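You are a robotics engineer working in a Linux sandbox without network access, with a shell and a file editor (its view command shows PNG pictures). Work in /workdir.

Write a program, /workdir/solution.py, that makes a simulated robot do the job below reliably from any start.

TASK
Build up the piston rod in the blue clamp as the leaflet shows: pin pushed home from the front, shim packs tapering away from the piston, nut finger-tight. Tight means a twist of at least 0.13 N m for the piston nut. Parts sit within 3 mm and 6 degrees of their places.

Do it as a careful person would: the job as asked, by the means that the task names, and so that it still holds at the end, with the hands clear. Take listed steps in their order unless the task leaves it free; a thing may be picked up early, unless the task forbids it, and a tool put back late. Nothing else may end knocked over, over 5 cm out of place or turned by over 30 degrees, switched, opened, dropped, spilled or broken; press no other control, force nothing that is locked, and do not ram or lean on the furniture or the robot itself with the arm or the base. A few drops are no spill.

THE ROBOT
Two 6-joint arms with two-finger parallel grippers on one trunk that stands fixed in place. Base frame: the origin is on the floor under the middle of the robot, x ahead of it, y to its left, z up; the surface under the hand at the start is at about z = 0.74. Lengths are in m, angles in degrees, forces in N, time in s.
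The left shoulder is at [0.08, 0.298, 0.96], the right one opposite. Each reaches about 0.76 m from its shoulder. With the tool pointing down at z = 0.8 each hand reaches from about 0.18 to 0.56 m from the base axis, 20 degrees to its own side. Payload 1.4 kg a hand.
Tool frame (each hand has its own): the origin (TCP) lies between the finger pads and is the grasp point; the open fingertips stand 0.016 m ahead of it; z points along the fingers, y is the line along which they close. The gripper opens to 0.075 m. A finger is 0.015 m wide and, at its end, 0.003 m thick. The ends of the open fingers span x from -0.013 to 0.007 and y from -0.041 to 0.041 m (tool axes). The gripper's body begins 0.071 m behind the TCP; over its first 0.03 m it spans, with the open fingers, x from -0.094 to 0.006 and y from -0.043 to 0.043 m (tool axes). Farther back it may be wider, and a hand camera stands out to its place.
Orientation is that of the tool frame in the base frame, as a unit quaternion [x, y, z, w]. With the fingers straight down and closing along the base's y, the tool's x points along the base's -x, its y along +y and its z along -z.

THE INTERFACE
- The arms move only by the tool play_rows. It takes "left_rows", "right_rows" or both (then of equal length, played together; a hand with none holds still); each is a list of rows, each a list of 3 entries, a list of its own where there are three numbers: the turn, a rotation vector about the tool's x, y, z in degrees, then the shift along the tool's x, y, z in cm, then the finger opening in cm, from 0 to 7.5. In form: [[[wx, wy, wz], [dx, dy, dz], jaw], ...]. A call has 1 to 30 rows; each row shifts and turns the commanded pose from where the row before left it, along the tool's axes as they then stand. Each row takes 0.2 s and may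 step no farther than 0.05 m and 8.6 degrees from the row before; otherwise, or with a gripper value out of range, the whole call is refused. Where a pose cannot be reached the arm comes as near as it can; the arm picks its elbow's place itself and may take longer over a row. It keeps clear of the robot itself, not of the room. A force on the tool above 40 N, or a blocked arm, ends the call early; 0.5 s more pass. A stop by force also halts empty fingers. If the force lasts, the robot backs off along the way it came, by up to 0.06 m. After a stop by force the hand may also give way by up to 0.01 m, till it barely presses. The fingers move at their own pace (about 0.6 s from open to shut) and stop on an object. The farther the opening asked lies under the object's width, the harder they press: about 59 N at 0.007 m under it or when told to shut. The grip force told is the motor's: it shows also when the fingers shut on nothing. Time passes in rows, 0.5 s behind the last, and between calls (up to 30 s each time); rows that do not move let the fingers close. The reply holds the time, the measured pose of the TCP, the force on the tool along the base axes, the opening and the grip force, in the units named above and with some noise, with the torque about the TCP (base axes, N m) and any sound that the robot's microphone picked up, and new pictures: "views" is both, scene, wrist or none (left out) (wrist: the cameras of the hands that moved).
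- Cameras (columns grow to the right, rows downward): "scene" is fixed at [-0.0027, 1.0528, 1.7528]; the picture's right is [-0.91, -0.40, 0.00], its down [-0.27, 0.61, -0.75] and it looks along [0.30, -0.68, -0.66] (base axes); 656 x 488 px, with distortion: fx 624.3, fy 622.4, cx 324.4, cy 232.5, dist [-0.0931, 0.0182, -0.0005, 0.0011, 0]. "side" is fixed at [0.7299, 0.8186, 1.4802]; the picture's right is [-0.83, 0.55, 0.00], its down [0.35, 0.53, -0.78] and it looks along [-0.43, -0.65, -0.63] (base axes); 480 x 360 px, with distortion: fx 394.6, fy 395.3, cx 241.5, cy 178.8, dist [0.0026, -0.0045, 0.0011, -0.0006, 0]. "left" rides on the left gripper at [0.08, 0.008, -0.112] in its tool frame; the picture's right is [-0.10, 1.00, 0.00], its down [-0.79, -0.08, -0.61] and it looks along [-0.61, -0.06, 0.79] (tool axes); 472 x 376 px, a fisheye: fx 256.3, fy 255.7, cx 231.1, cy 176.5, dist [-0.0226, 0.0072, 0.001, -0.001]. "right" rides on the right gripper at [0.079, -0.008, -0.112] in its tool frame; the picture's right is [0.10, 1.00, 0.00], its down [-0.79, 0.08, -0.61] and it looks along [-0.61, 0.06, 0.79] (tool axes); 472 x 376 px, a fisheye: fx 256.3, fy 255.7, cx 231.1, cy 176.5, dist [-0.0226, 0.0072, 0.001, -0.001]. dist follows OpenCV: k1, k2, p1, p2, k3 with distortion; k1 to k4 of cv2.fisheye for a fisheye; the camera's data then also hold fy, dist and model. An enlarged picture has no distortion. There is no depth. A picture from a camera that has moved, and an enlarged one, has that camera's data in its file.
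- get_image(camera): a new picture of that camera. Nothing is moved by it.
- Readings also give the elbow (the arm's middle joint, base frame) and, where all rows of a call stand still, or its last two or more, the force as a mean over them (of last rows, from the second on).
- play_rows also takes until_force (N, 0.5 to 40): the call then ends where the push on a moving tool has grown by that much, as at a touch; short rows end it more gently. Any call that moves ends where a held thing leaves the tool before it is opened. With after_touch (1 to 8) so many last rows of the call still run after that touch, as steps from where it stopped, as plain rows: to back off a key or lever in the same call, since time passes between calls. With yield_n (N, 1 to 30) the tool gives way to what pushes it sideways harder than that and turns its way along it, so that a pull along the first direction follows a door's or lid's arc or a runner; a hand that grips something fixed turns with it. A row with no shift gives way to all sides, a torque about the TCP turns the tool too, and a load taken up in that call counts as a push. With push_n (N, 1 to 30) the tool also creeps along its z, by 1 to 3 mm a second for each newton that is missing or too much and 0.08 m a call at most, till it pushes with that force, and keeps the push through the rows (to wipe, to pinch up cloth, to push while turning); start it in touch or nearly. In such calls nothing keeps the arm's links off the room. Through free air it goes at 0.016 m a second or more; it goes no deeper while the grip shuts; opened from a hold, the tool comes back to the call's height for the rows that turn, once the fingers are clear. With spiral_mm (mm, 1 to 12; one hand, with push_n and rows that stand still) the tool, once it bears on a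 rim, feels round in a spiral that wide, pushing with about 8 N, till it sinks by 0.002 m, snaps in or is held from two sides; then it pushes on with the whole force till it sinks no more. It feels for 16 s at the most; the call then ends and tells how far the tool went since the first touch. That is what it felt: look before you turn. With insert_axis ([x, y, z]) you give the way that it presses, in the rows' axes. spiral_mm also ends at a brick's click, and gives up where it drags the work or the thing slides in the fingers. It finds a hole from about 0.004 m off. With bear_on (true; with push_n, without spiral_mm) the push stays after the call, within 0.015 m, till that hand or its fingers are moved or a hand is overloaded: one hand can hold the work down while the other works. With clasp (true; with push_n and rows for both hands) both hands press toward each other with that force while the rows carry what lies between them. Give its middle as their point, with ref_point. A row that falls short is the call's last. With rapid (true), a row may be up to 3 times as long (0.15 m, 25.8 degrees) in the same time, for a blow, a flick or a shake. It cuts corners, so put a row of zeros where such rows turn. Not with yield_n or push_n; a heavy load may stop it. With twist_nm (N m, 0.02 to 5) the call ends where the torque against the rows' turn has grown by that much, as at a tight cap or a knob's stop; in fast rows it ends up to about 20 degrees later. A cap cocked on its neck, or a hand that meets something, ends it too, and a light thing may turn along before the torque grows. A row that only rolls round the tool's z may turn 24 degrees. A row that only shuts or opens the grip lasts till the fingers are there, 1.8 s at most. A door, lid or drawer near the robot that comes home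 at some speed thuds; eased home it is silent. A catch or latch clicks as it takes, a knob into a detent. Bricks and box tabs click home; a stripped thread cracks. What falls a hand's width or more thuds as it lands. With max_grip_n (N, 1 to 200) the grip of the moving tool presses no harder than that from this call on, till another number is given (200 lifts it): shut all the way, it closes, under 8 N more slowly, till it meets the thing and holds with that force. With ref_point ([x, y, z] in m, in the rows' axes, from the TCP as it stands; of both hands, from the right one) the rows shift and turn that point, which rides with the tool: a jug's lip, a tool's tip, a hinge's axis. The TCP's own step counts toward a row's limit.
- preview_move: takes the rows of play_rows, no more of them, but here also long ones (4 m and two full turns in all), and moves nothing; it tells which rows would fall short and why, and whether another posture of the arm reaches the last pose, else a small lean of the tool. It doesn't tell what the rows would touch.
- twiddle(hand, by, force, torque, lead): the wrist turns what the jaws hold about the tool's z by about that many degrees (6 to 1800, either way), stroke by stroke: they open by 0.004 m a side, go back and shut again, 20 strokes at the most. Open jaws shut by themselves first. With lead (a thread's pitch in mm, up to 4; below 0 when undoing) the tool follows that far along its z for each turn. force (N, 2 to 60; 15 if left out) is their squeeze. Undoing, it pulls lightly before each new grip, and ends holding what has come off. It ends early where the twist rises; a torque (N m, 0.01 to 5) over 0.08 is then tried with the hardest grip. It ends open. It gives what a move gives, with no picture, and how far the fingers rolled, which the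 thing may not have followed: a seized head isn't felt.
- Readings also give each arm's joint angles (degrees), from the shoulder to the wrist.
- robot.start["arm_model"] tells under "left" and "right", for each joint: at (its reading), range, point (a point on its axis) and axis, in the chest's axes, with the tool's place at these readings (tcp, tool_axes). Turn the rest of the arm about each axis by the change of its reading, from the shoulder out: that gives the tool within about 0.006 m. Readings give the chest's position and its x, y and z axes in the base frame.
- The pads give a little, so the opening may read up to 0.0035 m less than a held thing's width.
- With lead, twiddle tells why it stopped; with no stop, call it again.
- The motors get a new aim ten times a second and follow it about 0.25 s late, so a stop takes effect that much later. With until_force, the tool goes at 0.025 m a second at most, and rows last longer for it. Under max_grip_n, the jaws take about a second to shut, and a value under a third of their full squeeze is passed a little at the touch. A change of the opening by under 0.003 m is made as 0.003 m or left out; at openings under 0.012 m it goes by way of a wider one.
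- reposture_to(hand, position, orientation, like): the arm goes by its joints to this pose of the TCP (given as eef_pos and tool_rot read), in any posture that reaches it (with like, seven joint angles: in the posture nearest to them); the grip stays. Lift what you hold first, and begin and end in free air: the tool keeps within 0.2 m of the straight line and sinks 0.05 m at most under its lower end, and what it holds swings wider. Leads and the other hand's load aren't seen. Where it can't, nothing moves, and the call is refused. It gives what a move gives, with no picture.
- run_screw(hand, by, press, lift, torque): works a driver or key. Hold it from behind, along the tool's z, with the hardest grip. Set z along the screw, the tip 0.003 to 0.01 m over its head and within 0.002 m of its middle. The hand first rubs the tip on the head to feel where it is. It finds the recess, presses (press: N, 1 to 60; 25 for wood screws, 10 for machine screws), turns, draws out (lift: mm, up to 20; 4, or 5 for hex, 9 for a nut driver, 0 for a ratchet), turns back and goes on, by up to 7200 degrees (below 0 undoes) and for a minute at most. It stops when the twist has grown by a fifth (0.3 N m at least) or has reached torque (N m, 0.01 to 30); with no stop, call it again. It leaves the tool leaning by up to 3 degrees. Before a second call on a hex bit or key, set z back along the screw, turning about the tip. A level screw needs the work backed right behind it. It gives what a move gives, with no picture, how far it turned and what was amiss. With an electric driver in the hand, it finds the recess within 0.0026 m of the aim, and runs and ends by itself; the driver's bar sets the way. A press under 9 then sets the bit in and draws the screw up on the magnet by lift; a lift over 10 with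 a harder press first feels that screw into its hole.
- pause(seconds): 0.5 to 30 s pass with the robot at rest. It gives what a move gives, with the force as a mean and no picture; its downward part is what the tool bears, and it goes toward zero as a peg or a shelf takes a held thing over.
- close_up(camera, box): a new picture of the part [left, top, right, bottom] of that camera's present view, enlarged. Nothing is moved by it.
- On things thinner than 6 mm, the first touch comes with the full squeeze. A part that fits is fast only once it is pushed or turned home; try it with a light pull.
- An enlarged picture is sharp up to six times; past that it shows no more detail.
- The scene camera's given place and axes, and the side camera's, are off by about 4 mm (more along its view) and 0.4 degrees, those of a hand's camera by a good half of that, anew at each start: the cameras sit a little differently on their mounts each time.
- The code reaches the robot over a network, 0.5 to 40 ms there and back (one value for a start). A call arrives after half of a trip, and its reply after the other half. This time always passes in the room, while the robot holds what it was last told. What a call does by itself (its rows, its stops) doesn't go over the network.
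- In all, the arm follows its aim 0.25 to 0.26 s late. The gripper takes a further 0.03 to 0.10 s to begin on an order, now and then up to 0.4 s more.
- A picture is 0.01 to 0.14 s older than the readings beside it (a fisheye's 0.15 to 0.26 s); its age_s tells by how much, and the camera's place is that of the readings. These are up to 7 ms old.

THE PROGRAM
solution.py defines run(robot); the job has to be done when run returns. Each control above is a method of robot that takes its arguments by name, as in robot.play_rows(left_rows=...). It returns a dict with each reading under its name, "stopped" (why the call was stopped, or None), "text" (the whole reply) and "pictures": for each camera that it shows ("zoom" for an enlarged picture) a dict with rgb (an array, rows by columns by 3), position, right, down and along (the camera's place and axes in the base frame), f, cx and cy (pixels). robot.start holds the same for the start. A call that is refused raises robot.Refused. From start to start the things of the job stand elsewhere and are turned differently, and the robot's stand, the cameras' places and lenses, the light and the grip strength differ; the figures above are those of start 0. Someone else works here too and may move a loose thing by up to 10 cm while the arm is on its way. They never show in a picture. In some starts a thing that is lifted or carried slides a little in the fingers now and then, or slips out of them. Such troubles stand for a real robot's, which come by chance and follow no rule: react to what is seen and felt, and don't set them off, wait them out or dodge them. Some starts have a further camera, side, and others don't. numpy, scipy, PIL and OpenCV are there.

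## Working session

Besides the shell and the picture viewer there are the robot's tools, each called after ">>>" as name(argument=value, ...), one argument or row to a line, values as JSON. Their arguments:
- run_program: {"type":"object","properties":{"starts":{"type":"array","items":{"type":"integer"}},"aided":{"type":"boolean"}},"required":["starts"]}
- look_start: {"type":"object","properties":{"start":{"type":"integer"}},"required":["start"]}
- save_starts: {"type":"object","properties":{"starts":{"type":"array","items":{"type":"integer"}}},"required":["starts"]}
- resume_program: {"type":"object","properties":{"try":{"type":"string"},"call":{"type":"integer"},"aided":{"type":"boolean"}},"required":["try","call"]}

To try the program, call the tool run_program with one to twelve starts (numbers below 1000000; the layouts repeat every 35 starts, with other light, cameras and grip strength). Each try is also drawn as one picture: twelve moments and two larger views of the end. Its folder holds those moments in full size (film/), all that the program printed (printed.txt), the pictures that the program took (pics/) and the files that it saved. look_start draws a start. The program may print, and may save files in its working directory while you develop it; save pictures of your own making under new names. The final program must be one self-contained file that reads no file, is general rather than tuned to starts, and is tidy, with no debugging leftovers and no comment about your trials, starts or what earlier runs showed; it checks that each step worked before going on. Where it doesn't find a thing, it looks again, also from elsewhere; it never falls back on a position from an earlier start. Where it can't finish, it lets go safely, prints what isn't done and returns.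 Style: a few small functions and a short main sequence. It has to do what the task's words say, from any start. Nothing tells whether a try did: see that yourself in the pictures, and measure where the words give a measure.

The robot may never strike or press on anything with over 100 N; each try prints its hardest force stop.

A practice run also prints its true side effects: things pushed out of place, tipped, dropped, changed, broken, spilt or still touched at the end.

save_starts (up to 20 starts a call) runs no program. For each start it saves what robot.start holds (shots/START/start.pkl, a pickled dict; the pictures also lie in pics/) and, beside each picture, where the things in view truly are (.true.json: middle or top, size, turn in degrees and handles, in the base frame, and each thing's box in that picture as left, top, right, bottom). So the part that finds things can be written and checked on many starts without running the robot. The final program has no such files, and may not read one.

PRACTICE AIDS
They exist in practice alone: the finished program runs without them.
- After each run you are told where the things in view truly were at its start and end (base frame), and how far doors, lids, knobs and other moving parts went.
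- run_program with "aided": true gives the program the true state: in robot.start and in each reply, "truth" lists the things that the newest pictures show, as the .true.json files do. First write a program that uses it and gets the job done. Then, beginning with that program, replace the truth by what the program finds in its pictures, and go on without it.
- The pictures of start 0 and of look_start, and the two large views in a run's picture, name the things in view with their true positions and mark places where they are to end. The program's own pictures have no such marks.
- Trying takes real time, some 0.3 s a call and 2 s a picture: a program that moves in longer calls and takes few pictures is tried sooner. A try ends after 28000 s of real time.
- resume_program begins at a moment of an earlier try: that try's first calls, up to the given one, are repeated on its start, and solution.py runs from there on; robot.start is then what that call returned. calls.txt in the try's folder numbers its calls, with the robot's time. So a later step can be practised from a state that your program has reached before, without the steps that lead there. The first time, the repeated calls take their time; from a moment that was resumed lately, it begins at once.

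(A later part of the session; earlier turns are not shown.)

```bash
cd /workdir; ls dev dev/src; wc -l dev/src/*.py dev/*.py
```

```text
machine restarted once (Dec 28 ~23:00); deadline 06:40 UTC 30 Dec
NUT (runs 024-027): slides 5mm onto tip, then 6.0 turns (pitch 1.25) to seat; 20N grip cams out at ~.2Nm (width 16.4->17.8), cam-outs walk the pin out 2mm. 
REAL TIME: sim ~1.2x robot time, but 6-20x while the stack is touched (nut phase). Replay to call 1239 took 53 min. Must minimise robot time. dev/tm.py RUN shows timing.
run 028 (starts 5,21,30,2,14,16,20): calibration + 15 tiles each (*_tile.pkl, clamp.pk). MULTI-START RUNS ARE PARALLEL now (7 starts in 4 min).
dev:
build.py
bund.py
cal1.pkl
cal1.py
cal2.py
clamps.json
dv.py
e1.py
e2.py
e3.py
feas.py
fitc.py
grip.py
hooks.py
jm.py
kin.py
lay.py
lg.sh
lib0.py
mont.py
ortho.py
pk.py
src
t_bench.py
t_cal.py
t_dims.py
t_find.py
t_mos.py
t_nut.py
t_prof.py
t_rims.py
t_rod.py
t_rod2.py
t_show.py
t_spring.py
t_tiles.py
t_tips.py
tm.py
truth.py
x1.py
x10.py
x2.py
x3.py
x4.py
x5.py
x6.py
x7.py
x8.py
x9.py
xb.py
xc.py

dev/src:
a_core.py
b_see.py
c_shapes.py
d_arm.py
e_parts.py
f_find.py
g_job.py
   105 dev/src/a_core.py
   239 dev/src/b_see.py
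    73 dev/src/c_shapes.py
   241 dev/src/d_arm.py
   147 dev/src/e_parts.py
    41 dev/src/f_find.py
   102 dev/src/g_job.py
    10 dev/build.py
    54 dev/bund.py
    14 dev/cal1.py
    20 dev/cal2.py
    43 dev/dv.py
    29 dev/e1.py
    38 dev/e2.py
    49 dev/e3.py
    35 dev/feas.py
    22 dev/fitc.py
    17 dev/grip.py
    39 dev/hooks.py
     9 dev/jm.py
    37 dev/kin.py
    23 dev/lay.py
    82 dev/lib0.py
    14 dev/mont.py
    12 dev/ortho.py
     7 dev/pk.py
    13 dev/t_bench.py
    30 dev/t_cal.py
    18 dev/t_dims.py
    12 dev/t_find.py
    12 dev/t_mos.py
    32 dev/t_nut.py
    21 dev/t_prof.py
    19 dev/t_rims.py
    22 dev/t_rod.py
    20 dev/t_rod2.py
     9 dev/t_show.py
    13 dev/t_spring.py
    37 dev/t_tiles.py
    34 dev/t_tips.py
    11 dev/tm.py
     7 dev/truth.py
    34 dev/x1.py
    10 dev/x10.py
    19 dev/x2.py
    28 dev/x3.py
    16 dev/x4.py
    16 dev/x5.py
    16 dev/x6.py
    37 dev/x7.py
    11 dev/x8.py
    21 dev/x9.py
    65 dev/xb.py
    41 dev/xc.py
  2126 total
```

```bash
cd /workdir/dev; cat src/a_core.py src/b_see.py
```

```text
"""Builds up the valved piston rod in the blue clamp."""
import itertools

import cv2
import numpy as np
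from scipy.optimize import least_squares
from scipy.spatial.transform import Rotation

TABLE = 0.74
EX, EY, UP = np.eye(3)
norm = np.linalg.norm


class Trouble(Exception):
    """A step could not be done."""


# ---------------------------------------------------------------- geometry

def unit(v):
    return v / norm(v, axis=-1, keepdims=True)


def turn(vector):
    """Rotation matrix of a rotation vector in degrees."""
    return cv2.Rodrigues(np.radians(np.asarray(vector, float)))[0]


def turn_of(R):
    """Rotation vector, in degrees, of a rotation matrix."""
    sine = np.array([R[2, 1] - R[1, 2], R[0, 2] - R[2, 0], R[1, 0] - R[0, 1]]) / 2
    return np.degrees(sine / (norm(sine) + 1e-15) * np.arctan2(norm(sine), (np.trace(R) - 1) / 2))


def bearing(v):
    return np.degrees(np.arctan2(v[1], v[0]))


def level(p, z):
    return np.array([p[0], p[1], z])


class Pose:
    """A rigid placement; calling it maps points, @ chains placements."""

    def __init__(self, p=(0, 0, 0), R=np.eye(3)):
        self.p, self.R = np.array(p, float), R

    def __call__(self, points):
        return np.asarray(points, float) @ self.R.T + self.p

    def __matmul__(self, other):
        return Pose(self(other.p), self.R @ other.R)

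    def __add__(self, shift):
        return Pose(self.p + shift, self.R)

    @property
    def inv(self):
        return Pose(-self.R.T @ self.p, self.R.T)


def attitude(heading, lean, bank=0):
    """Fingers leaning from straight down toward a heading, hand camera underneath."""
    return turn(UP * heading) @ turn(EX * bank) @ turn(EY * -lean) @ np.diag([-1.0, 1, -1])


# -------------------------------------------------------------- kinematics

UPPER, FORE, WRIST, HAND, OFFSET, BEND = 0.264, 0.2522, 0.074, 0.1663, 0.044, 13.77
LOW, HIGH = np.array([[-140, -85, 30, -85, -85, -114], [140, 115, 172, 85, 85, 114]])


def joints_for(root, tool):
    w = tool([-OFFSET, 0, -HAND]) - root
    back = turn(UP * -bearing(w))
    (u, _, v), (x, _, z) = back @ w, (back @ tool.R).T
    pitch = np.arctan2(z[0], -z[2])
    x0 = np.array([-np.cos(pitch), 0, -np.sin(pitch)])
    u, v = u - 0.02 - WRIST * np.sin(pitch), v + WRIST * np.cos(pitch)
    d = np.hypot(u, v)
    elbow, rise = np.degrees(np.arccos(np.clip(
        [(UPPER ** 2 + FORE ** 2 - d * d) / (2 * UPPER * FORE),
         (UPPER ** 2 + d * d - FORE ** 2) / (2 * UPPER * d)], -1, 1)))
    rise += bearing((u, v))
    return np.array([bearing(w), 90 - rise, 180 + BEND - elbow,
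                     rise + elbow - 90 - BEND - np.degrees(pitch),
                     np.degrees(np.arcsin(z[1])), bearing((x @ x0, x @ np.cross(z, x0)))])


def chain(root, q):
    """The tool's pose, and the shoulder, elbow and the two wrist points."""
    upper, fore, pitch, swing, roll = np.radians(
        [90 - q[1], 90 + BEND - q[1] - q[2], 180 - q[1] - q[2] - q[3], q[4], q[5]])
    base = Pose(root, turn(UP * q[0]))
    points = base(np.cumsum([[0.02, 0, 0], [UPPER * np.cos(upper), 0, UPPER * np.sin(upper)],
                             [FORE * np.cos(fore), 0, FORE * np.sin(fore)],
                             [WRIST * np.sin(pitch), 0, -WRIST * np.cos(pitch)]], 0))
    s, c = np.sin(pitch), np.cos(pitch)
    z = np.array([s * np.cos(swing), np.sin(swing), -c * np.cos(swing)])
    x0, y0 = np.array([-c, 0, -s]), np.array([-s * np.sin(swing), np.cos(swing), c * np.sin(swing)])
    R = base.R @ np.array([x0 * np.cos(roll) + y0 * np.sin(roll), y0 * np.cos(roll) - x0 * np.sin(roll), z]).T
    return Pose(points[3] + R @ [OFFSET, 0, HAND], R), points


# ------------------------------------------------------------------ vision

def camera_pose(picture):
    u, _, v = np.linalg.svd(np.array([picture["right"], picture["down"], picture["along"]]).T)
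    return Pose(picture["position"], u @ v)


class View:
    """A picture with its lens and the place that it was taken from."""

    def __init__(self, picture, pose=None):
        self.lens, self.rgb, self.pose = picture, picture["rgb"], pose or camera_pose(picture)
        self.soft = cv2.GaussianBlur(np.sqrt(self.rgb.astype(np.float32) + 4), (0, 0), 0.9)
        self.clear = np.pad(np.ones(np.array(self.rgb.shape[:2]) - 8, np.uint8), 4)

    def project(self, points):
        lens, c = self.lens, self.pose.inv(points)
        xy = c[..., :2] / np.maximum(c[..., 2:], 1e-3)
        r, k = norm(xy, axis=-1, keepdims=True) + 1e-9, lens.get("dist")
        if lens.get("model") == "fisheye":
            t = np.arctan(r)
            xy = xy * t * np.polyval([*k[::-1], 1], t * t) / r
        elif k is not None:
            xy = xy * np.polyval([k[1], k[0], 1], np.minimum(r, 1) ** 2)
        return xy * [lens["f"], lens.get("fy", lens["f"])] + [lens["cx"], lens["cy"]]

    def on_plane(self, pixel, z):
        """Where a pixel of an enlarged picture meets a level plane."""
        ray = self.pose.R @ [pixel[0] - self.lens["cx"], pixel[1] - self.lens["cy"], self.lens["f"]]
        return self.pose.p + ray * (z - self.pose.p[2]) / ray[2]

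    def hide(self, corners):
        """Notes that a convex thing is in the way."""
        if len(corners):
            hull = cv2.convexHull(self.project(corners).astype(np.int32))
            cv2.polylines(cv2.fillConvexPoly(self.clear, hull, 0), [hull], True, 0, 7)

    def inside(self, pixels):
        return sample(self.clear, pixels) > 0

    def colours(self, points):
        return sample(self.rgb, self.project(points)).astype(np.float32)


def sample(image, pixels):
    grid = pixels.reshape(-1, pixels.shape[-2], 2).astype(np.float32)
    values = cv2.remap(image, grid, None, cv2.INTER_LINEAR, borderMode=cv2.BORDER_REPLICATE)
    return values.reshape(*pixels.shape[:-1], *image.shape[2:])


# Outlines are arrays of rows [point, tangent].

def line(a, b, n=10):
    a, b = np.array(a, float), np.array(b, float)
    return np.hstack([a + (b - a) * np.linspace(0.08, 0.92, n)[:, None], np.tile(unit(b - a), (n, 1))])


def circle(centre, radius, n=32, axes=(EX, EY)):
    a = (np.arange(n)[:, None] + 0.5) * 2 * np.pi / n
    return np.hstack([centre + radius * (np.cos(a) * axes[0] + np.sin(a) * axes[1]),
                      np.cos(a) * axes[1] - np.sin(a) * axes[0]])


def polygon(corners, z, n=10):
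    return np.vstack([line(level(a, z), level(b, z), n) for a, b in zip(corners, np.roll(corners, 1, 0))])


def oblong(a, b):
    return np.array([[a, b], [-a, b], [-a, -b], [a, -b]])


def prism(corners, low, high, eye, n=10):
    """The visible edges of an upright prism with anticlockwise corners."""
    ahead = np.roll(corners, -1, 0)
    seen = ((ahead - corners)[:, ::-1] * [1, -1] * (eye[:2] - corners)).sum(1) > 0
    edges = [polygon(corners, high, n)]
    edges += [line(level(a, low), level(b, low), n) for a, b in zip(corners[seen], ahead[seen])]
    edges += [line(level(a, low), level(a, high), n) for a in corners[seen | np.roll(seen, 1)]]
    return np.vstack(edges)


def turned(*profile, sides=48):
    """The corners of a solid that is turned about z, from pairs of diameter and height in mm."""
    return np.vstack([circle(UP * z / 1000, d / 2000, sides)[:, :3] for d, z in profile])


def puck(diameter, low, high, bevel=0.6, sides=48):
    inner = diameter - 2 * bevel
    return turned((inner, low), (diameter, low + bevel), (diameter, high - bevel), (inner, high), sides=sides)


def silhouette(pieces, eye, step=0.0008):
    """The outline of convex pieces taken together, each given by its corners."""
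    axes = np.linalg.svd([np.vstack(pieces).mean(0) - eye])[2]

    def flat(points):
        seen = (points - eye) @ axes.T
        return (seen[:, 1:] / seen[:, :1] * norm(eye)).astype(np.float32)

    loops = [piece[cv2.convexHull(flat(piece), returnPoints=False)[:, 0]] for piece in pieces]
    outlines = []
    for loop in loops:
        closed = np.vstack([loop, loop[:1]])
        run = np.r_[0, np.cumsum(norm(np.diff(flat(closed), axis=0), axis=1))]
        marks = np.arange(step / 2, run[-1], step)
        points = np.array([np.interp(marks, run, axis) for axis in closed.T]).T
        others = [flat(other) for other in loops if other is not loop]
        free = [all(cv2.pointPolygonTest(other, spot, False) < 0 for other in others) for spot in flat(points).tolist()]
        outlines.append(np.hstack([points, unit(np.diff(closed, axis=0))[np.searchsorted(run, marks) - 1]])[free])
    return np.vstack(outlines)


def near_arcs(rims, eye):
    """The near halves of circles about z, from pairs of diameter and height in mm."""
    arcs = np.vstack([circle(UP * z / 1000, d / 2000, int(2 * d)) for d, z in rims])
    return arcs[unit(arcs[:, :2]) @ unit(eye[:2]) > 0.1]


def wire(path, radius, eye):
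    """The outline of a round wire that runs along a path."""
    along, sight = unit(np.gradient(path, axis=0)), unit(path - eye)
    aside = unit(np.cross(along, sight)) * radius
    outline = np.vstack([np.hstack([path + aside, along]), np.hstack([path - aside, along])])
    rays, gaps = unit(outline[:, :3] - eye), path - outline[:, None, :3]
    depth = np.einsum("ijk,ik->ij", gaps, rays)
    return outline[~((depth < 0.001) & ((gaps ** 2).sum(2) - depth ** 2 < (0.93 * radius) ** 2)).any(1)]


def unhidden(outline, eye, corner, opposite):
    """The part of an outline that a box does not hide."""
    start, way = outline[:, :3], eye - outline[:, :3] + 1e-12
    a, b = (np.array(corner) + 4e-4 - start) / way, (np.array(opposite) - 4e-4 - start) / way
    return outline[np.maximum(np.minimum(a, b).max(1), 0) > np.maximum(a, b).min(1)]


def traced(view, shape, pose):
    """The points of a shape's outline, their pixels and their normals in the picture."""
    outline = shape(pose.inv(view.pose.p))
    points = pose(outline[:, :3])
    pixels = view.project(points)
    normals = unit(view.project(points + 1e-4 * outline[:, 3:] @ pose.R.T) - pixels + 1e-9)[:, ::-1] * [1, -1]
    keep = view.inside(pixels)
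    return points[keep], pixels[keep], normals[keep]


def rarity(normals):
    """Weights that give the few edges of one direction as much say as the many of another."""
    weights = (normals @ np.linalg.inv(normals.T @ normals / len(normals) + 0.03 * np.eye(2)) * normals).sum(1)
    return weights / weights.mean()


def contrast(view, pixels, normals):
    return norm(sample(view.soft, pixels + normals) - sample(view.soft, pixels - normals), axis=-1)


def slants(image, blur):
    """The direction of the edges at each pixel, as cosine and sine of twice its angle."""
    gy, gx = np.gradient(image, axis=(0, 1))
    slant = cv2.GaussianBlur(np.stack([gx * gx - gy * gy, 2 * gx * gy, gx * gx + gy * gy], 2).sum(3), (0, 0), blur)
    return slant[..., :2] / (slant[..., 2:] + 0.008 / blur)


def search(view, shape, poses, reach):
    """Of these poses, shifted across the view by up to reach, the one that lies best on edges."""
    scale = view.lens["f"] / view.pose.inv(poses[len(poses) // 2].p)[2]
    step = max(1.2, reach * scale / 18)
    shifts = np.mgrid[-18:19, -18:19].reshape(2, -1).T * step
    shifts = shifts[norm(shifts, axis=1) <= reach * scale]
    slant, best = slants(view.soft, step / 2.5), (-np.inf, poses[0])
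    for pose in poses:
        points, pixels, normals = traced(view, shape, pose)
        if len(points) >= 12:
            (x, y), found = (normals * np.sqrt(rarity(normals))[:, None]).T, sample(slant, pixels + shifts[:, None])
            scores = (found[..., 0] @ (x * x - y * y) + found[..., 1] @ (2 * x * y)) / len(points)
            if scores.max() > best[0]:
                across = shifts[scores.argmax()] * view.pose.inv(points.mean(0))[2] / view.lens["f"]
                best = scores.max(), pose + view.pose.R[:, :2] @ across
    return best[1]


def fit(view, shape, pose, spread, reach=5.0, prior=None):
    """Moves a shape onto the picture's edges. spread is the doubt about its turn (degrees) and
    its place (m) along its own axes. Gives the pose and the share of the outline that was met."""
    prior, share, stiff = prior or pose, 0.0, np.diag(1.0 / np.square(spread))
    for window in np.geomspace(reach, 1.6, 7):
        points, pixels, normals = traced(view, shape, pose)
        if len(points) < 12:
            return pose, 0.0
        steps = np.arange(-np.ceil(window) - 2, np.ceil(window) + 2.1, 0.5)
        edge = contrast(view, pixels[:, None] + steps[:, None] * normals[:, None], normals[:, None] * 0.7)
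        left, middle, right = edge[:, :-2], edge[:, 1:-1], edge[:, 2:]
        merit = (middle > left) * (middle >= right) * np.sqrt(middle) * np.exp(-0.5 * (steps[1:-1] / window) ** 2)
        at = np.arange(len(points)), merit.argmax(1)
        gap = steps[1:-1][at[1]] + 0.25 * (left - right)[at] / np.minimum((left - 2 * middle + right)[at], -1e-6)
        trust, weight = np.clip((middle[at] - 0.12) / 0.4, 0, 1) * (merit[at] > 0), rarity(normals)
        moves = [np.cross(axis, points - pose.p) * np.pi / 180 for axis in pose.R.T] + list(pose.R.T)
        J = np.array([((view.project(points + 1e-5 * m) - pixels) * normals).sum(1) * 1e5 for m in moves]).T
        home, x = prior.inv @ pose, np.zeros(6)
        for _ in range(5):
            weighted = J.T * (weight * trust / (1 + ((gap - J @ x) / (0.4 * window)) ** 2) ** 2)
            x = np.linalg.solve(weighted @ J + stiff, weighted @ gap - stiff @ np.r_[turn_of(home.R), home.p])
        pose = pose @ Pose(x[3:], turn(x[:3]))
        share = np.mean(weight * (trust > 0.3) * (abs(gap - J @ x) < 1.3))
    return pose, share


def locate(view, shape, guess, spread, angles=(0,), axis=UP):
    """Finds a shape near a guess, whose doubt is spread, trying it at some angles about an axis of its own.
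    Gives its pose and the share of its outline that was met."""
    toward = unit(guess.p - view.pose.p)
    deep = 2.5 * norm(toward @ guess.R * spread[3:])
    pose = search(view, shape, [Pose(guess.p + toward * step, guess.R @ turn(axis * angle)) for angle in angles
                                for step in np.linspace(-deep, deep, 2 * int(deep / 0.005) + 3)], 2.5 * max(spread[3:]))
    prior = Pose(guess.p, pose.R)
    pose = fit(view, shape, pose, spread, 4, prior)[0]
    pose = search(view, shape, [Pose(pose.p + toward * step, turn(view.pose.R[:, 0] * nod) @ pose.R)
                                for step in np.linspace(-0.009, 0.009, 13) for nod in (-1.2, 0, 1.2)], 0.0015)
    return fit(view, shape, pose, spread, 2.5, prior)


def blob(mask):
    """The middle and the area of a mask's largest patch."""
    count, _, stats, middles = cv2.connectedComponentsWithStats(mask.astype(np.uint8))
    k = 1 + stats[1:, 4].argmax() if count > 1 else 0
    return middles[k], stats[k, 4] * (count > 1)


def is_blue(rgb):
    r, g, b = np.moveaxis(rgb.astype(float), -1, 0)
    return (b > 1.55 * r + 6) & (b > 1.3 * g + 4)


def unlikeness(rgb, colour):
    """How far colours lie from a given one; 1 is about what lighting accounts for."""
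    r, g, b = np.moveaxis(np.log((rgb + 10.0) / (np.array(colour) + 10.0)), -1, 0)
    tint = 0.1 + 0.12 * np.ptp(np.log(colour))
    return np.sqrt(((r + g + b) / 1.1) ** 2 + ((r - g) / tint) ** 2 + ((b - g) / tint) ** 2)
```

```bash
cd /workdir/dev; cat src/c_shapes.py src/d_arm.py
```

```text
# ------------------------------------------------------------------ shapes

BLOCK, POCKET = np.array([0.022, 0.028, 0.060]), np.array([0.0105, 0.0125])
PIN_HEIGHT = 0.046


def clamp_shape(eye):
    """The clamp, from the middle of its foot; the pin goes in along x."""
    edges = [circle(level(bolt, 0.011), 0.00745, 16) for bolt in oblong(0.039, 0.059)]
    edges += [prism(oblong(0.05, 0.07), 0, 0.0095, eye), prism(oblong(*BLOCK[:2] - 2e-4), 0.01, BLOCK[2], eye),
              polygon(oblong(*POCKET), BLOCK[2], 6), circle([-BLOCK[0], 0, PIN_HEIGHT], 0.0049, 12, (EY, UP))]
    return unhidden(np.vstack(edges), eye, BLOCK * [-1, -1, 0], BLOCK)


def see_clamp(view, guess):
    """The clamp's pose in an enlarged picture, or None."""
    middle, area = blob(is_blue(view.rgb))
    if area < 500:
        return None
    guess = guess + (view.on_plane(middle, TABLE + 0.04) - guess(UP * 0.04))
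    toward, pivot = unit(guess.p - view.pose.p), Pose(UP * 0.04)
    tries = [guess @ pivot @ Pose(guess.R.T @ toward * far, turn(guess.R.T @ toward * roll)) @ pivot.inv
             for far in np.linspace(-0.036, 0.036, 7) for roll in (-5, -2.5, 0, 2.5, 5)]
    pose = search(view, clamp_shape, tries, 0.006)
    for reach in (9, 4):
        pose, share = fit(view, clamp_shape, pose, [5] * 3 + [0.02] * 3, reach)
    return pose if share > 0.55 else None


def fingers_shape(width):
    """The outline of both fingertips in the tool's frame."""
    tip = [[-0.0187, 0, -0.001], [-0.003, 0, 0.016], [0.007, 0, 0.016], [0.007, 0.0025, 0.016], [0.007, 0.008, -0.005]]
    ends = [(np.array(tip) + EY * width / 2) * [1, side, 1] for side in (1, -1)]
    outline = np.vstack([line(a, b, 8) for end in ends for a, b in zip(end, end[1:])])
    return lambda eye: outline


SEAT, SHOULDER, TIP, POCKET_DEPTH = 0.035, 0.159, 0.203, 0.026
EYE, KNOB, PIN_LENGTH = np.array([0.010, 0.012, 0.028]), 0.030, 0.048
PIN = [piece[:, [2, 0, 1]] for piece in (puck(22, -30, 0, 2.2), turned((9.5, 0), (9.5, 44.8), (5.3, 48)))]


def eye_shape(eye):
    """The rod's lower end, from the middle of its foot; the cross hole lies along x."""
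    neck = silhouette([puck(20.2, 28, 33.8, 0.3), turned((14, 34), (14, 70))], eye, 0.0025)
    hole = circle([np.sign(eye[0]) * EYE[0], 0, 0.012], 0.0053, 12, (EY, UP))
    block = unhidden(prism(oblong(*EYE[:2]), 0, EYE[2], eye), eye, EYE * [-1, -1, 0], EYE)
    block = unhidden(block, eye, [-0.0085, -0.0085, 0], [0.0085, 0.0085, SEAT + 0.01])
    return np.vstack([block, hole, neck[(neck[:, 2] < 0.055) & (neck[:, 2] > 0.029)]])


def stand_shape(eye):
    """The rod's lower end in the socket of its stand."""
    rod, socket = eye_shape(eye), np.array([0.0150, 0.0164, 0.0171])
    return np.vstack([unhidden(rod, eye, socket * [-1, -1, -1], socket), prism(oblong(*socket[:2]), -0.0017, socket[2], eye)])


def tip_shape(covered):
    """The rod's upper end, from its tip, as far as it stands out of what is built up."""
    pieces = [turned((14, -100), (14, -44.8), (12.4, -44)), turned((10, -44), (10, -14)),
              turned((9.7, -14), (9.7, -1), (7.8, 0))]

    def shape(eye):
        outline = silhouette(pieces, eye, 0.001)
        return outline[outline[:, 2] > max(covered + 0.004, 0.145) - TIP]
    return shape


def pin_shape(eye):
    """The pin, from the front of its knob; it points along x."""
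    return np.vstack([silhouette(PIN, eye), circle(EX * -KNOB, 0.0088, 24, (EY, UP))])


# -------------------------------------------------------------------- arms

OPEN = 0.075


def lattice(low, high, step=0.011):
    axes = [np.linspace(a, b, int(np.ceil((b - a) / step)) + 1) for a, b in zip(low, high)]
    return np.stack(np.meshgrid(*axes), -1).reshape(-1, 3)


FINGER = np.vstack([lattice([back, 0, z], [0.007, thick, z]) for z, back, thick in [
    (0.016, -0.004, 0.003), (0.006, -0.013, 0.006), (-0.005, -0.023, 0.009), (-0.018, -0.035, 0.012),
    (-0.032, -0.048, 0.016), (-0.045, -0.072, 0.02), (-0.057, -0.094, 0.023), (-0.069, -0.094, 0.023)]])
BODY = np.vstack([lattice([-0.094, -0.043, -0.09], [0.006, 0.043, -0.071]),
                  lattice([-0.074, -0.03, -0.15], [-0.014, 0.03, -0.1], 0.015),
                  lattice([-0.005, -0.02, -0.133], [0.098, 0.02, -0.112], 0.015)])


class Solid:
    """An upright block with rounded corners that stands on the table."""

    def __init__(self, pose, top, radius=0.0, half=(0, 0)):
        self.pose, self.top, self.radius, self.half = pose, top, radius, np.array(half)

    def distance(self, points):
        aside = norm(np.maximum(abs(self.pose.inv(points)[:, :2]) - self.half, 0), axis=1) - self.radius
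        return np.maximum(aside, points[:, 2] - self.top)


TRUNK = [Solid(Pose(), 0.855, half=(0.162, 0.55))] + [Solid(Pose([0.06, y, 0]), 0.99, 0.09) for y in (-0.3, 0.3)]
TOP = Solid(Pose([0.7, 0, 0]), TABLE, half=(0.6, 1.0))
HEADROOM = Solid(Pose([0.7, 0, 0]), 0.976, half=(0.4, 1.0))


def reachable(q, spare=0):
    return bool((q > LOW + spare).all() and (q < HIGH - spare).all())


def between(a, b, step):
    return list(np.linspace(a, b, int(np.ceil(abs(b - a).max() / step)) + 1)[1:])


class Arm:
    """One arm. Poses are true ones: the readings, corrected by the joint offsets found in calibration."""

    def __init__(self, robot, name, side):
        self.robot, self.name, self.side, self.jaw = robot, name, side, OPEN
        self.root = self.nominal = np.array([0.06, 0.3 * side, 0.96])
        self.offsets, self.skew, self.load = np.zeros(6), Pose(), np.zeros((0, 3))
        self.note(robot.start)
        self.aim = self.read
        self.lens = robot.start["pictures"].get(name) or robot.get_image(camera=name)["pictures"][name]
        self.mount = self.read.inv @ camera_pose(self.lens)

    def note(self, reply):
        self.width, self.force = reply[self.name + "_grip_width"], np.array(reply[self.name + "_contact_force"])
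        self.read = Pose(reply[self.name + "_eef_pos"], Rotation.from_quat(reply[self.name + "_tool_rot"]).as_matrix())
        return reply

    @property
    def joints(self):
        return joints_for(self.nominal, self.read) + self.offsets

    @property
    def tool(self):
        return self.pose_at(self.joints)

    def pose_at(self, q):
        return chain(self.root, q)[0]

    def posture(self, tool):
        return joints_for(self.root, tool)

    def clearance(self, q, solids, jaw=None, load=None):
        """How near the arm and its load come to a solid or the robot's trunk, or the hand's body to the table."""
        tool, links = chain(self.root, q)
        finger = FINGER + EY * (jaw or max(self.jaw, self.width)) / 2
        hand = tool(np.vstack([BODY, finger, finger * [1, -1, 1], self.load if load is None else load]))
        limbs = np.vstack([np.linspace(links[1], links[2], 12), np.linspace(links[2], links[3], 4)])
        points, girth = np.vstack([hand, limbs]), np.r_[np.zeros(len(hand)), [0.04] * 11, [0.058] * 5]
        gaps = [solid.distance(points) - girth for solid in solids] + [solid.distance(hand) + 0.006 for solid in TRUNK]
        return np.concatenate(gaps + [hand[:len(BODY), 2] - TABLE]).min()

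    def play(self, poses, **options):
        """Commands these poses, one a row. Tells why it was stopped, if it was."""
        for first in range(0, len(poses), 30):
            batch = poses[first:first + 30]
            steps = [a.inv @ b for a, b in zip([self.aim] + batch, batch)]
            rows = [[turn_of(step.R).tolist(), (step.p * 100).tolist(), self.jaw * 100] for step in steps]
            stopped = self.note(self.robot.play_rows(**{self.name + "_rows": rows}, **options))["stopped"]
            self.aim = self.read if stopped or norm(batch[-1].p - self.read.p) > 0.04 else batch[-1]
            if stopped:
                return stopped

    def follow(self, path, pace=0.046, **options):
        """Goes through a list of postures, by no more than pace (m) a row."""
        poses, last = [], joints_for(self.nominal, self.aim)
        for q in np.clip(np.array(path) - self.offsets, LOW, HIGH):
            fine = [chain(self.nominal, a)[0] for a in np.linspace(last, q, 9)]
            steps = [a.inv @ b for a, b in zip(fine, fine[1:])]
            count = 8 * max(max(norm(step.p) / pace, norm(turn_of(step.R)) / 7.5) for step in steps)
            poses += [chain(self.nominal, a)[0] for a in np.linspace(last, q, int(count) + 2)[1:]]
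            last = q
        return self.play(poses, **options)

    def shift(self, way, spin=np.zeros(3), pace=0.01, **options):
        """Moves the command along a straight line."""
        shares = np.linspace(0, 1, int(max(norm(way) / pace, norm(spin) / 5)) + 2)[1:]
        return self.play([Pose(self.aim.p + way * s, turn(spin * s) @ self.aim.R) for s in shares], **options)

    def move(self, goal, **options):
        """Goes straight to a pose, keeping the lead that the command has over the soft joints."""
        goal = chain(self.nominal, self.posture(goal) - self.offsets)[0]
        spin = turn_of(goal.R @ self.read.R.T)
        return self.shift(goal.p - self.read.p, spin * (norm(spin) > 0.6), **options)

    def settle(self, goal, within=0.0004):
        """Repeats a move until friction leaves the hand near enough."""
        for _ in range(8):
            if self.move(goal) or norm((self.tool.p - goal.p) * [1, 1, 0.5]) < within:
                return

    def glide(self, way, step):
        """Goes along a line in steps, each of which makes up for the error of the last."""
        start = self.tool
        for _ in range(int(norm(way) / step) + 8):
            done = (self.tool.p - start.p) @ unit(way)
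            if done > norm(way) - 0.002 or self.move(start + unit(way) * min(done + step, norm(way))):
                return

    def slide(self, way, lead=0.008, step=0.005):
        """Pushes along a line, giving way to its sides, till the command has run ahead by lead,
        and eases off again. Gives what is left of the way."""
        start, axis, asked, done = self.tool.p, unit(way), 0, 0
        while done < norm(way) - 0.0012 and asked - done < lead:
            more = min(norm(way) - done + 0.001, step)
            stopped = self.shift(axis * more, pace=step / 2)
            asked, done = asked + more, (self.tool.p - start) @ axis
            if stopped:
                return norm(way) - done
        if asked - done > 0.004:
            self.shift(axis * (done - asked + 0.002))
        return norm(way) - done

    def grip(self, jaw, force=200):
        self.jaw = jaw
        self.play([self.aim] * 3, max_grip_n=force)

    def lifted(self, q, height, radius):
        """The posture raised to a height and drawn in to a radius, as far as the arm allows."""
        tool = self.pose_at(q)
        out = level(tool.p - self.root, 0)
        for r in np.arange(min(radius, norm(out)), 0.15, -0.02):
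            raised = self.posture(tool + unit(out) * (r - norm(out)) + UP * max(0, height - tool.p[2]))
            if reachable(raised):
                return raised
        return q

    def route(self, goal, solids):
        """A short way to a posture that keeps clear of the solids."""
        start = self.joints
        ways = [[start, self.lifted(start, height, radius), self.lifted(goal, height, radius), goal]
                for height in (0, 0.83, 0.88, 0.95, 1.03, 1.08, 1.14) for radius in (1, 0.4, 0.3)]
        ways.sort(key=lambda way: sum(abs(b - a).max() for a, b in zip(way, way[1:])))
        ends = [(q, self.clearance(q, solids) - 0.004) for q in (start, goal)]
        for margin in (0.03, 0.015):
            for way in ways:
                if all(self.clearance(q, solids) > min([margin] + [least + 0.001 * abs(q - end).max() for end, least in ends])
                       for a, b in zip(way, way[1:]) for q in between(a, b, 2.0)):
                    return [b for a, b in zip(way, way[1:]) if abs(b - a).max() > 0.01] or [goal]
        raise Trouble("no clear way for the %s arm" % self.name)

    def travel(self, goal, solids):
        if self.follow(self.route(self.posture(goal), solids + [TOP])):
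            raise Trouble("the %s arm met something on its way" % self.name)

    def look(self, point, half, behind=False):
        """An enlarged picture of what lies within half (m) of a point, which may be behind the hand and its load."""
        self.note(self.robot.pause(seconds=0.5))
        camera, size = self.tool @ self.skew @ self.mount, np.array(self.lens["rgb"].shape[1::-1])
        reach = np.clip(self.lens["f"] * half / norm(point - camera.p), 30, 180)
        middle = np.clip(View(self.lens, camera).project(point), reach, size - reach)
        box = [int(v) for v in np.r_[middle - reach, middle + reach]]
        view = View(self.robot.close_up(camera=self.name, box=box)["pictures"]["zoom"], camera)
        finger = FINGER[FINGER[:, 2] > -0.05] + EY * self.width / 2
        for corners in (finger, finger * [1, -1, 1], self.load) if behind else ():
            view.hide(self.tool(corners))
        return view


# ------------------------------------------------------------- calibration

def find_fingertips(arm):
    """Corrects the hand camera's place by where it sees the fingertips."""
    view, shape = arm.look(arm.tool(UP * 0.016), 0.055), fingers_shape(arm.width)
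    pose = search(view, shape, [arm.tool], 0.007)
    for reach in (5, 2):
        pose, share = fit(view, shape, pose, [0.05] * 3 + [0.002] * 3, reach, arm.tool)
    if share > 0.65:
        arm.mount = arm.mount + -arm.tool.inv(pose.p)
    return share > 0.65


def viewpoints(arm, target, banks=(0,)):
    """The postures high over everything from which the target is in plain view, steepest first."""
    ray, outward = unit(np.array([-0.28, 0, 0.96])), bearing(target - arm.root)
    for lean, aside, bank, height in itertools.product(range(-15, 46, 10), (0, 20, -20, 45, -45, 70, -70), banks, (1.13, 1.08)):
        R = attitude(outward + aside, lean, bank)
        tool = Pose(target + R @ ray * (height - target[2]) / (R @ ray)[2] - R @ arm.mount.p, R)
        q = arm.posture(tool)
        if reachable(q, 4) and tool.p[0] > 0.2 and tool.p[1] * arm.side > -0.1 and arm.clearance(q, [HEADROOM], OPEN) > 0.02:
            yield q


def varied(postures, count):
    """Some postures that are as unlike as can be."""
    chosen = postures[:1]
    while len(chosen) < min(count, len(postures)):
        chosen.append(max(postures, key=lambda q: min(norm((q - c) * [2, 2, 1.5, 1, 1, 0.6]) for c in chosen)))
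    return chosen


def calibrate(arms, sightings, clamp):
    """Finds the arms' joint offsets and roots at which all sightings of the clamp agree. Gives the clamp's pose."""
    doubt = np.tile([0.7, 1, 1, 4, 4, 4, 7, 7, 2, 0.3, 0.3, 0.3], 2)

    def unpack(x):
        for arm, errors in zip(arms, x[:24].reshape(2, 12)):
            arm.offsets, arm.root, arm.skew = errors[:6], arm.nominal + errors[6:9] / 1000, Pose(R=turn(errors[9:]))
        return Pose(level(x[24:] / 1000, TABLE), turn(UP * x[26]))

    def misfit(x):
        home, errors = unpack(x).inv, [x[:24] / doubt]
        for arm, q, seen in sightings:
            error = home @ arm.pose_at(q + arm.offsets) @ arm.skew @ arm.mount @ seen
            errors.append(np.r_[1000 * error(UP * 0.03) - UP * 30, 4 * turn_of(error.R)])
        return np.concatenate(errors)

    return unpack(least_squares(misfit, np.r_[np.zeros(24), clamp.p[:2] * 1000, 0], loss="soft_l1").x)
```

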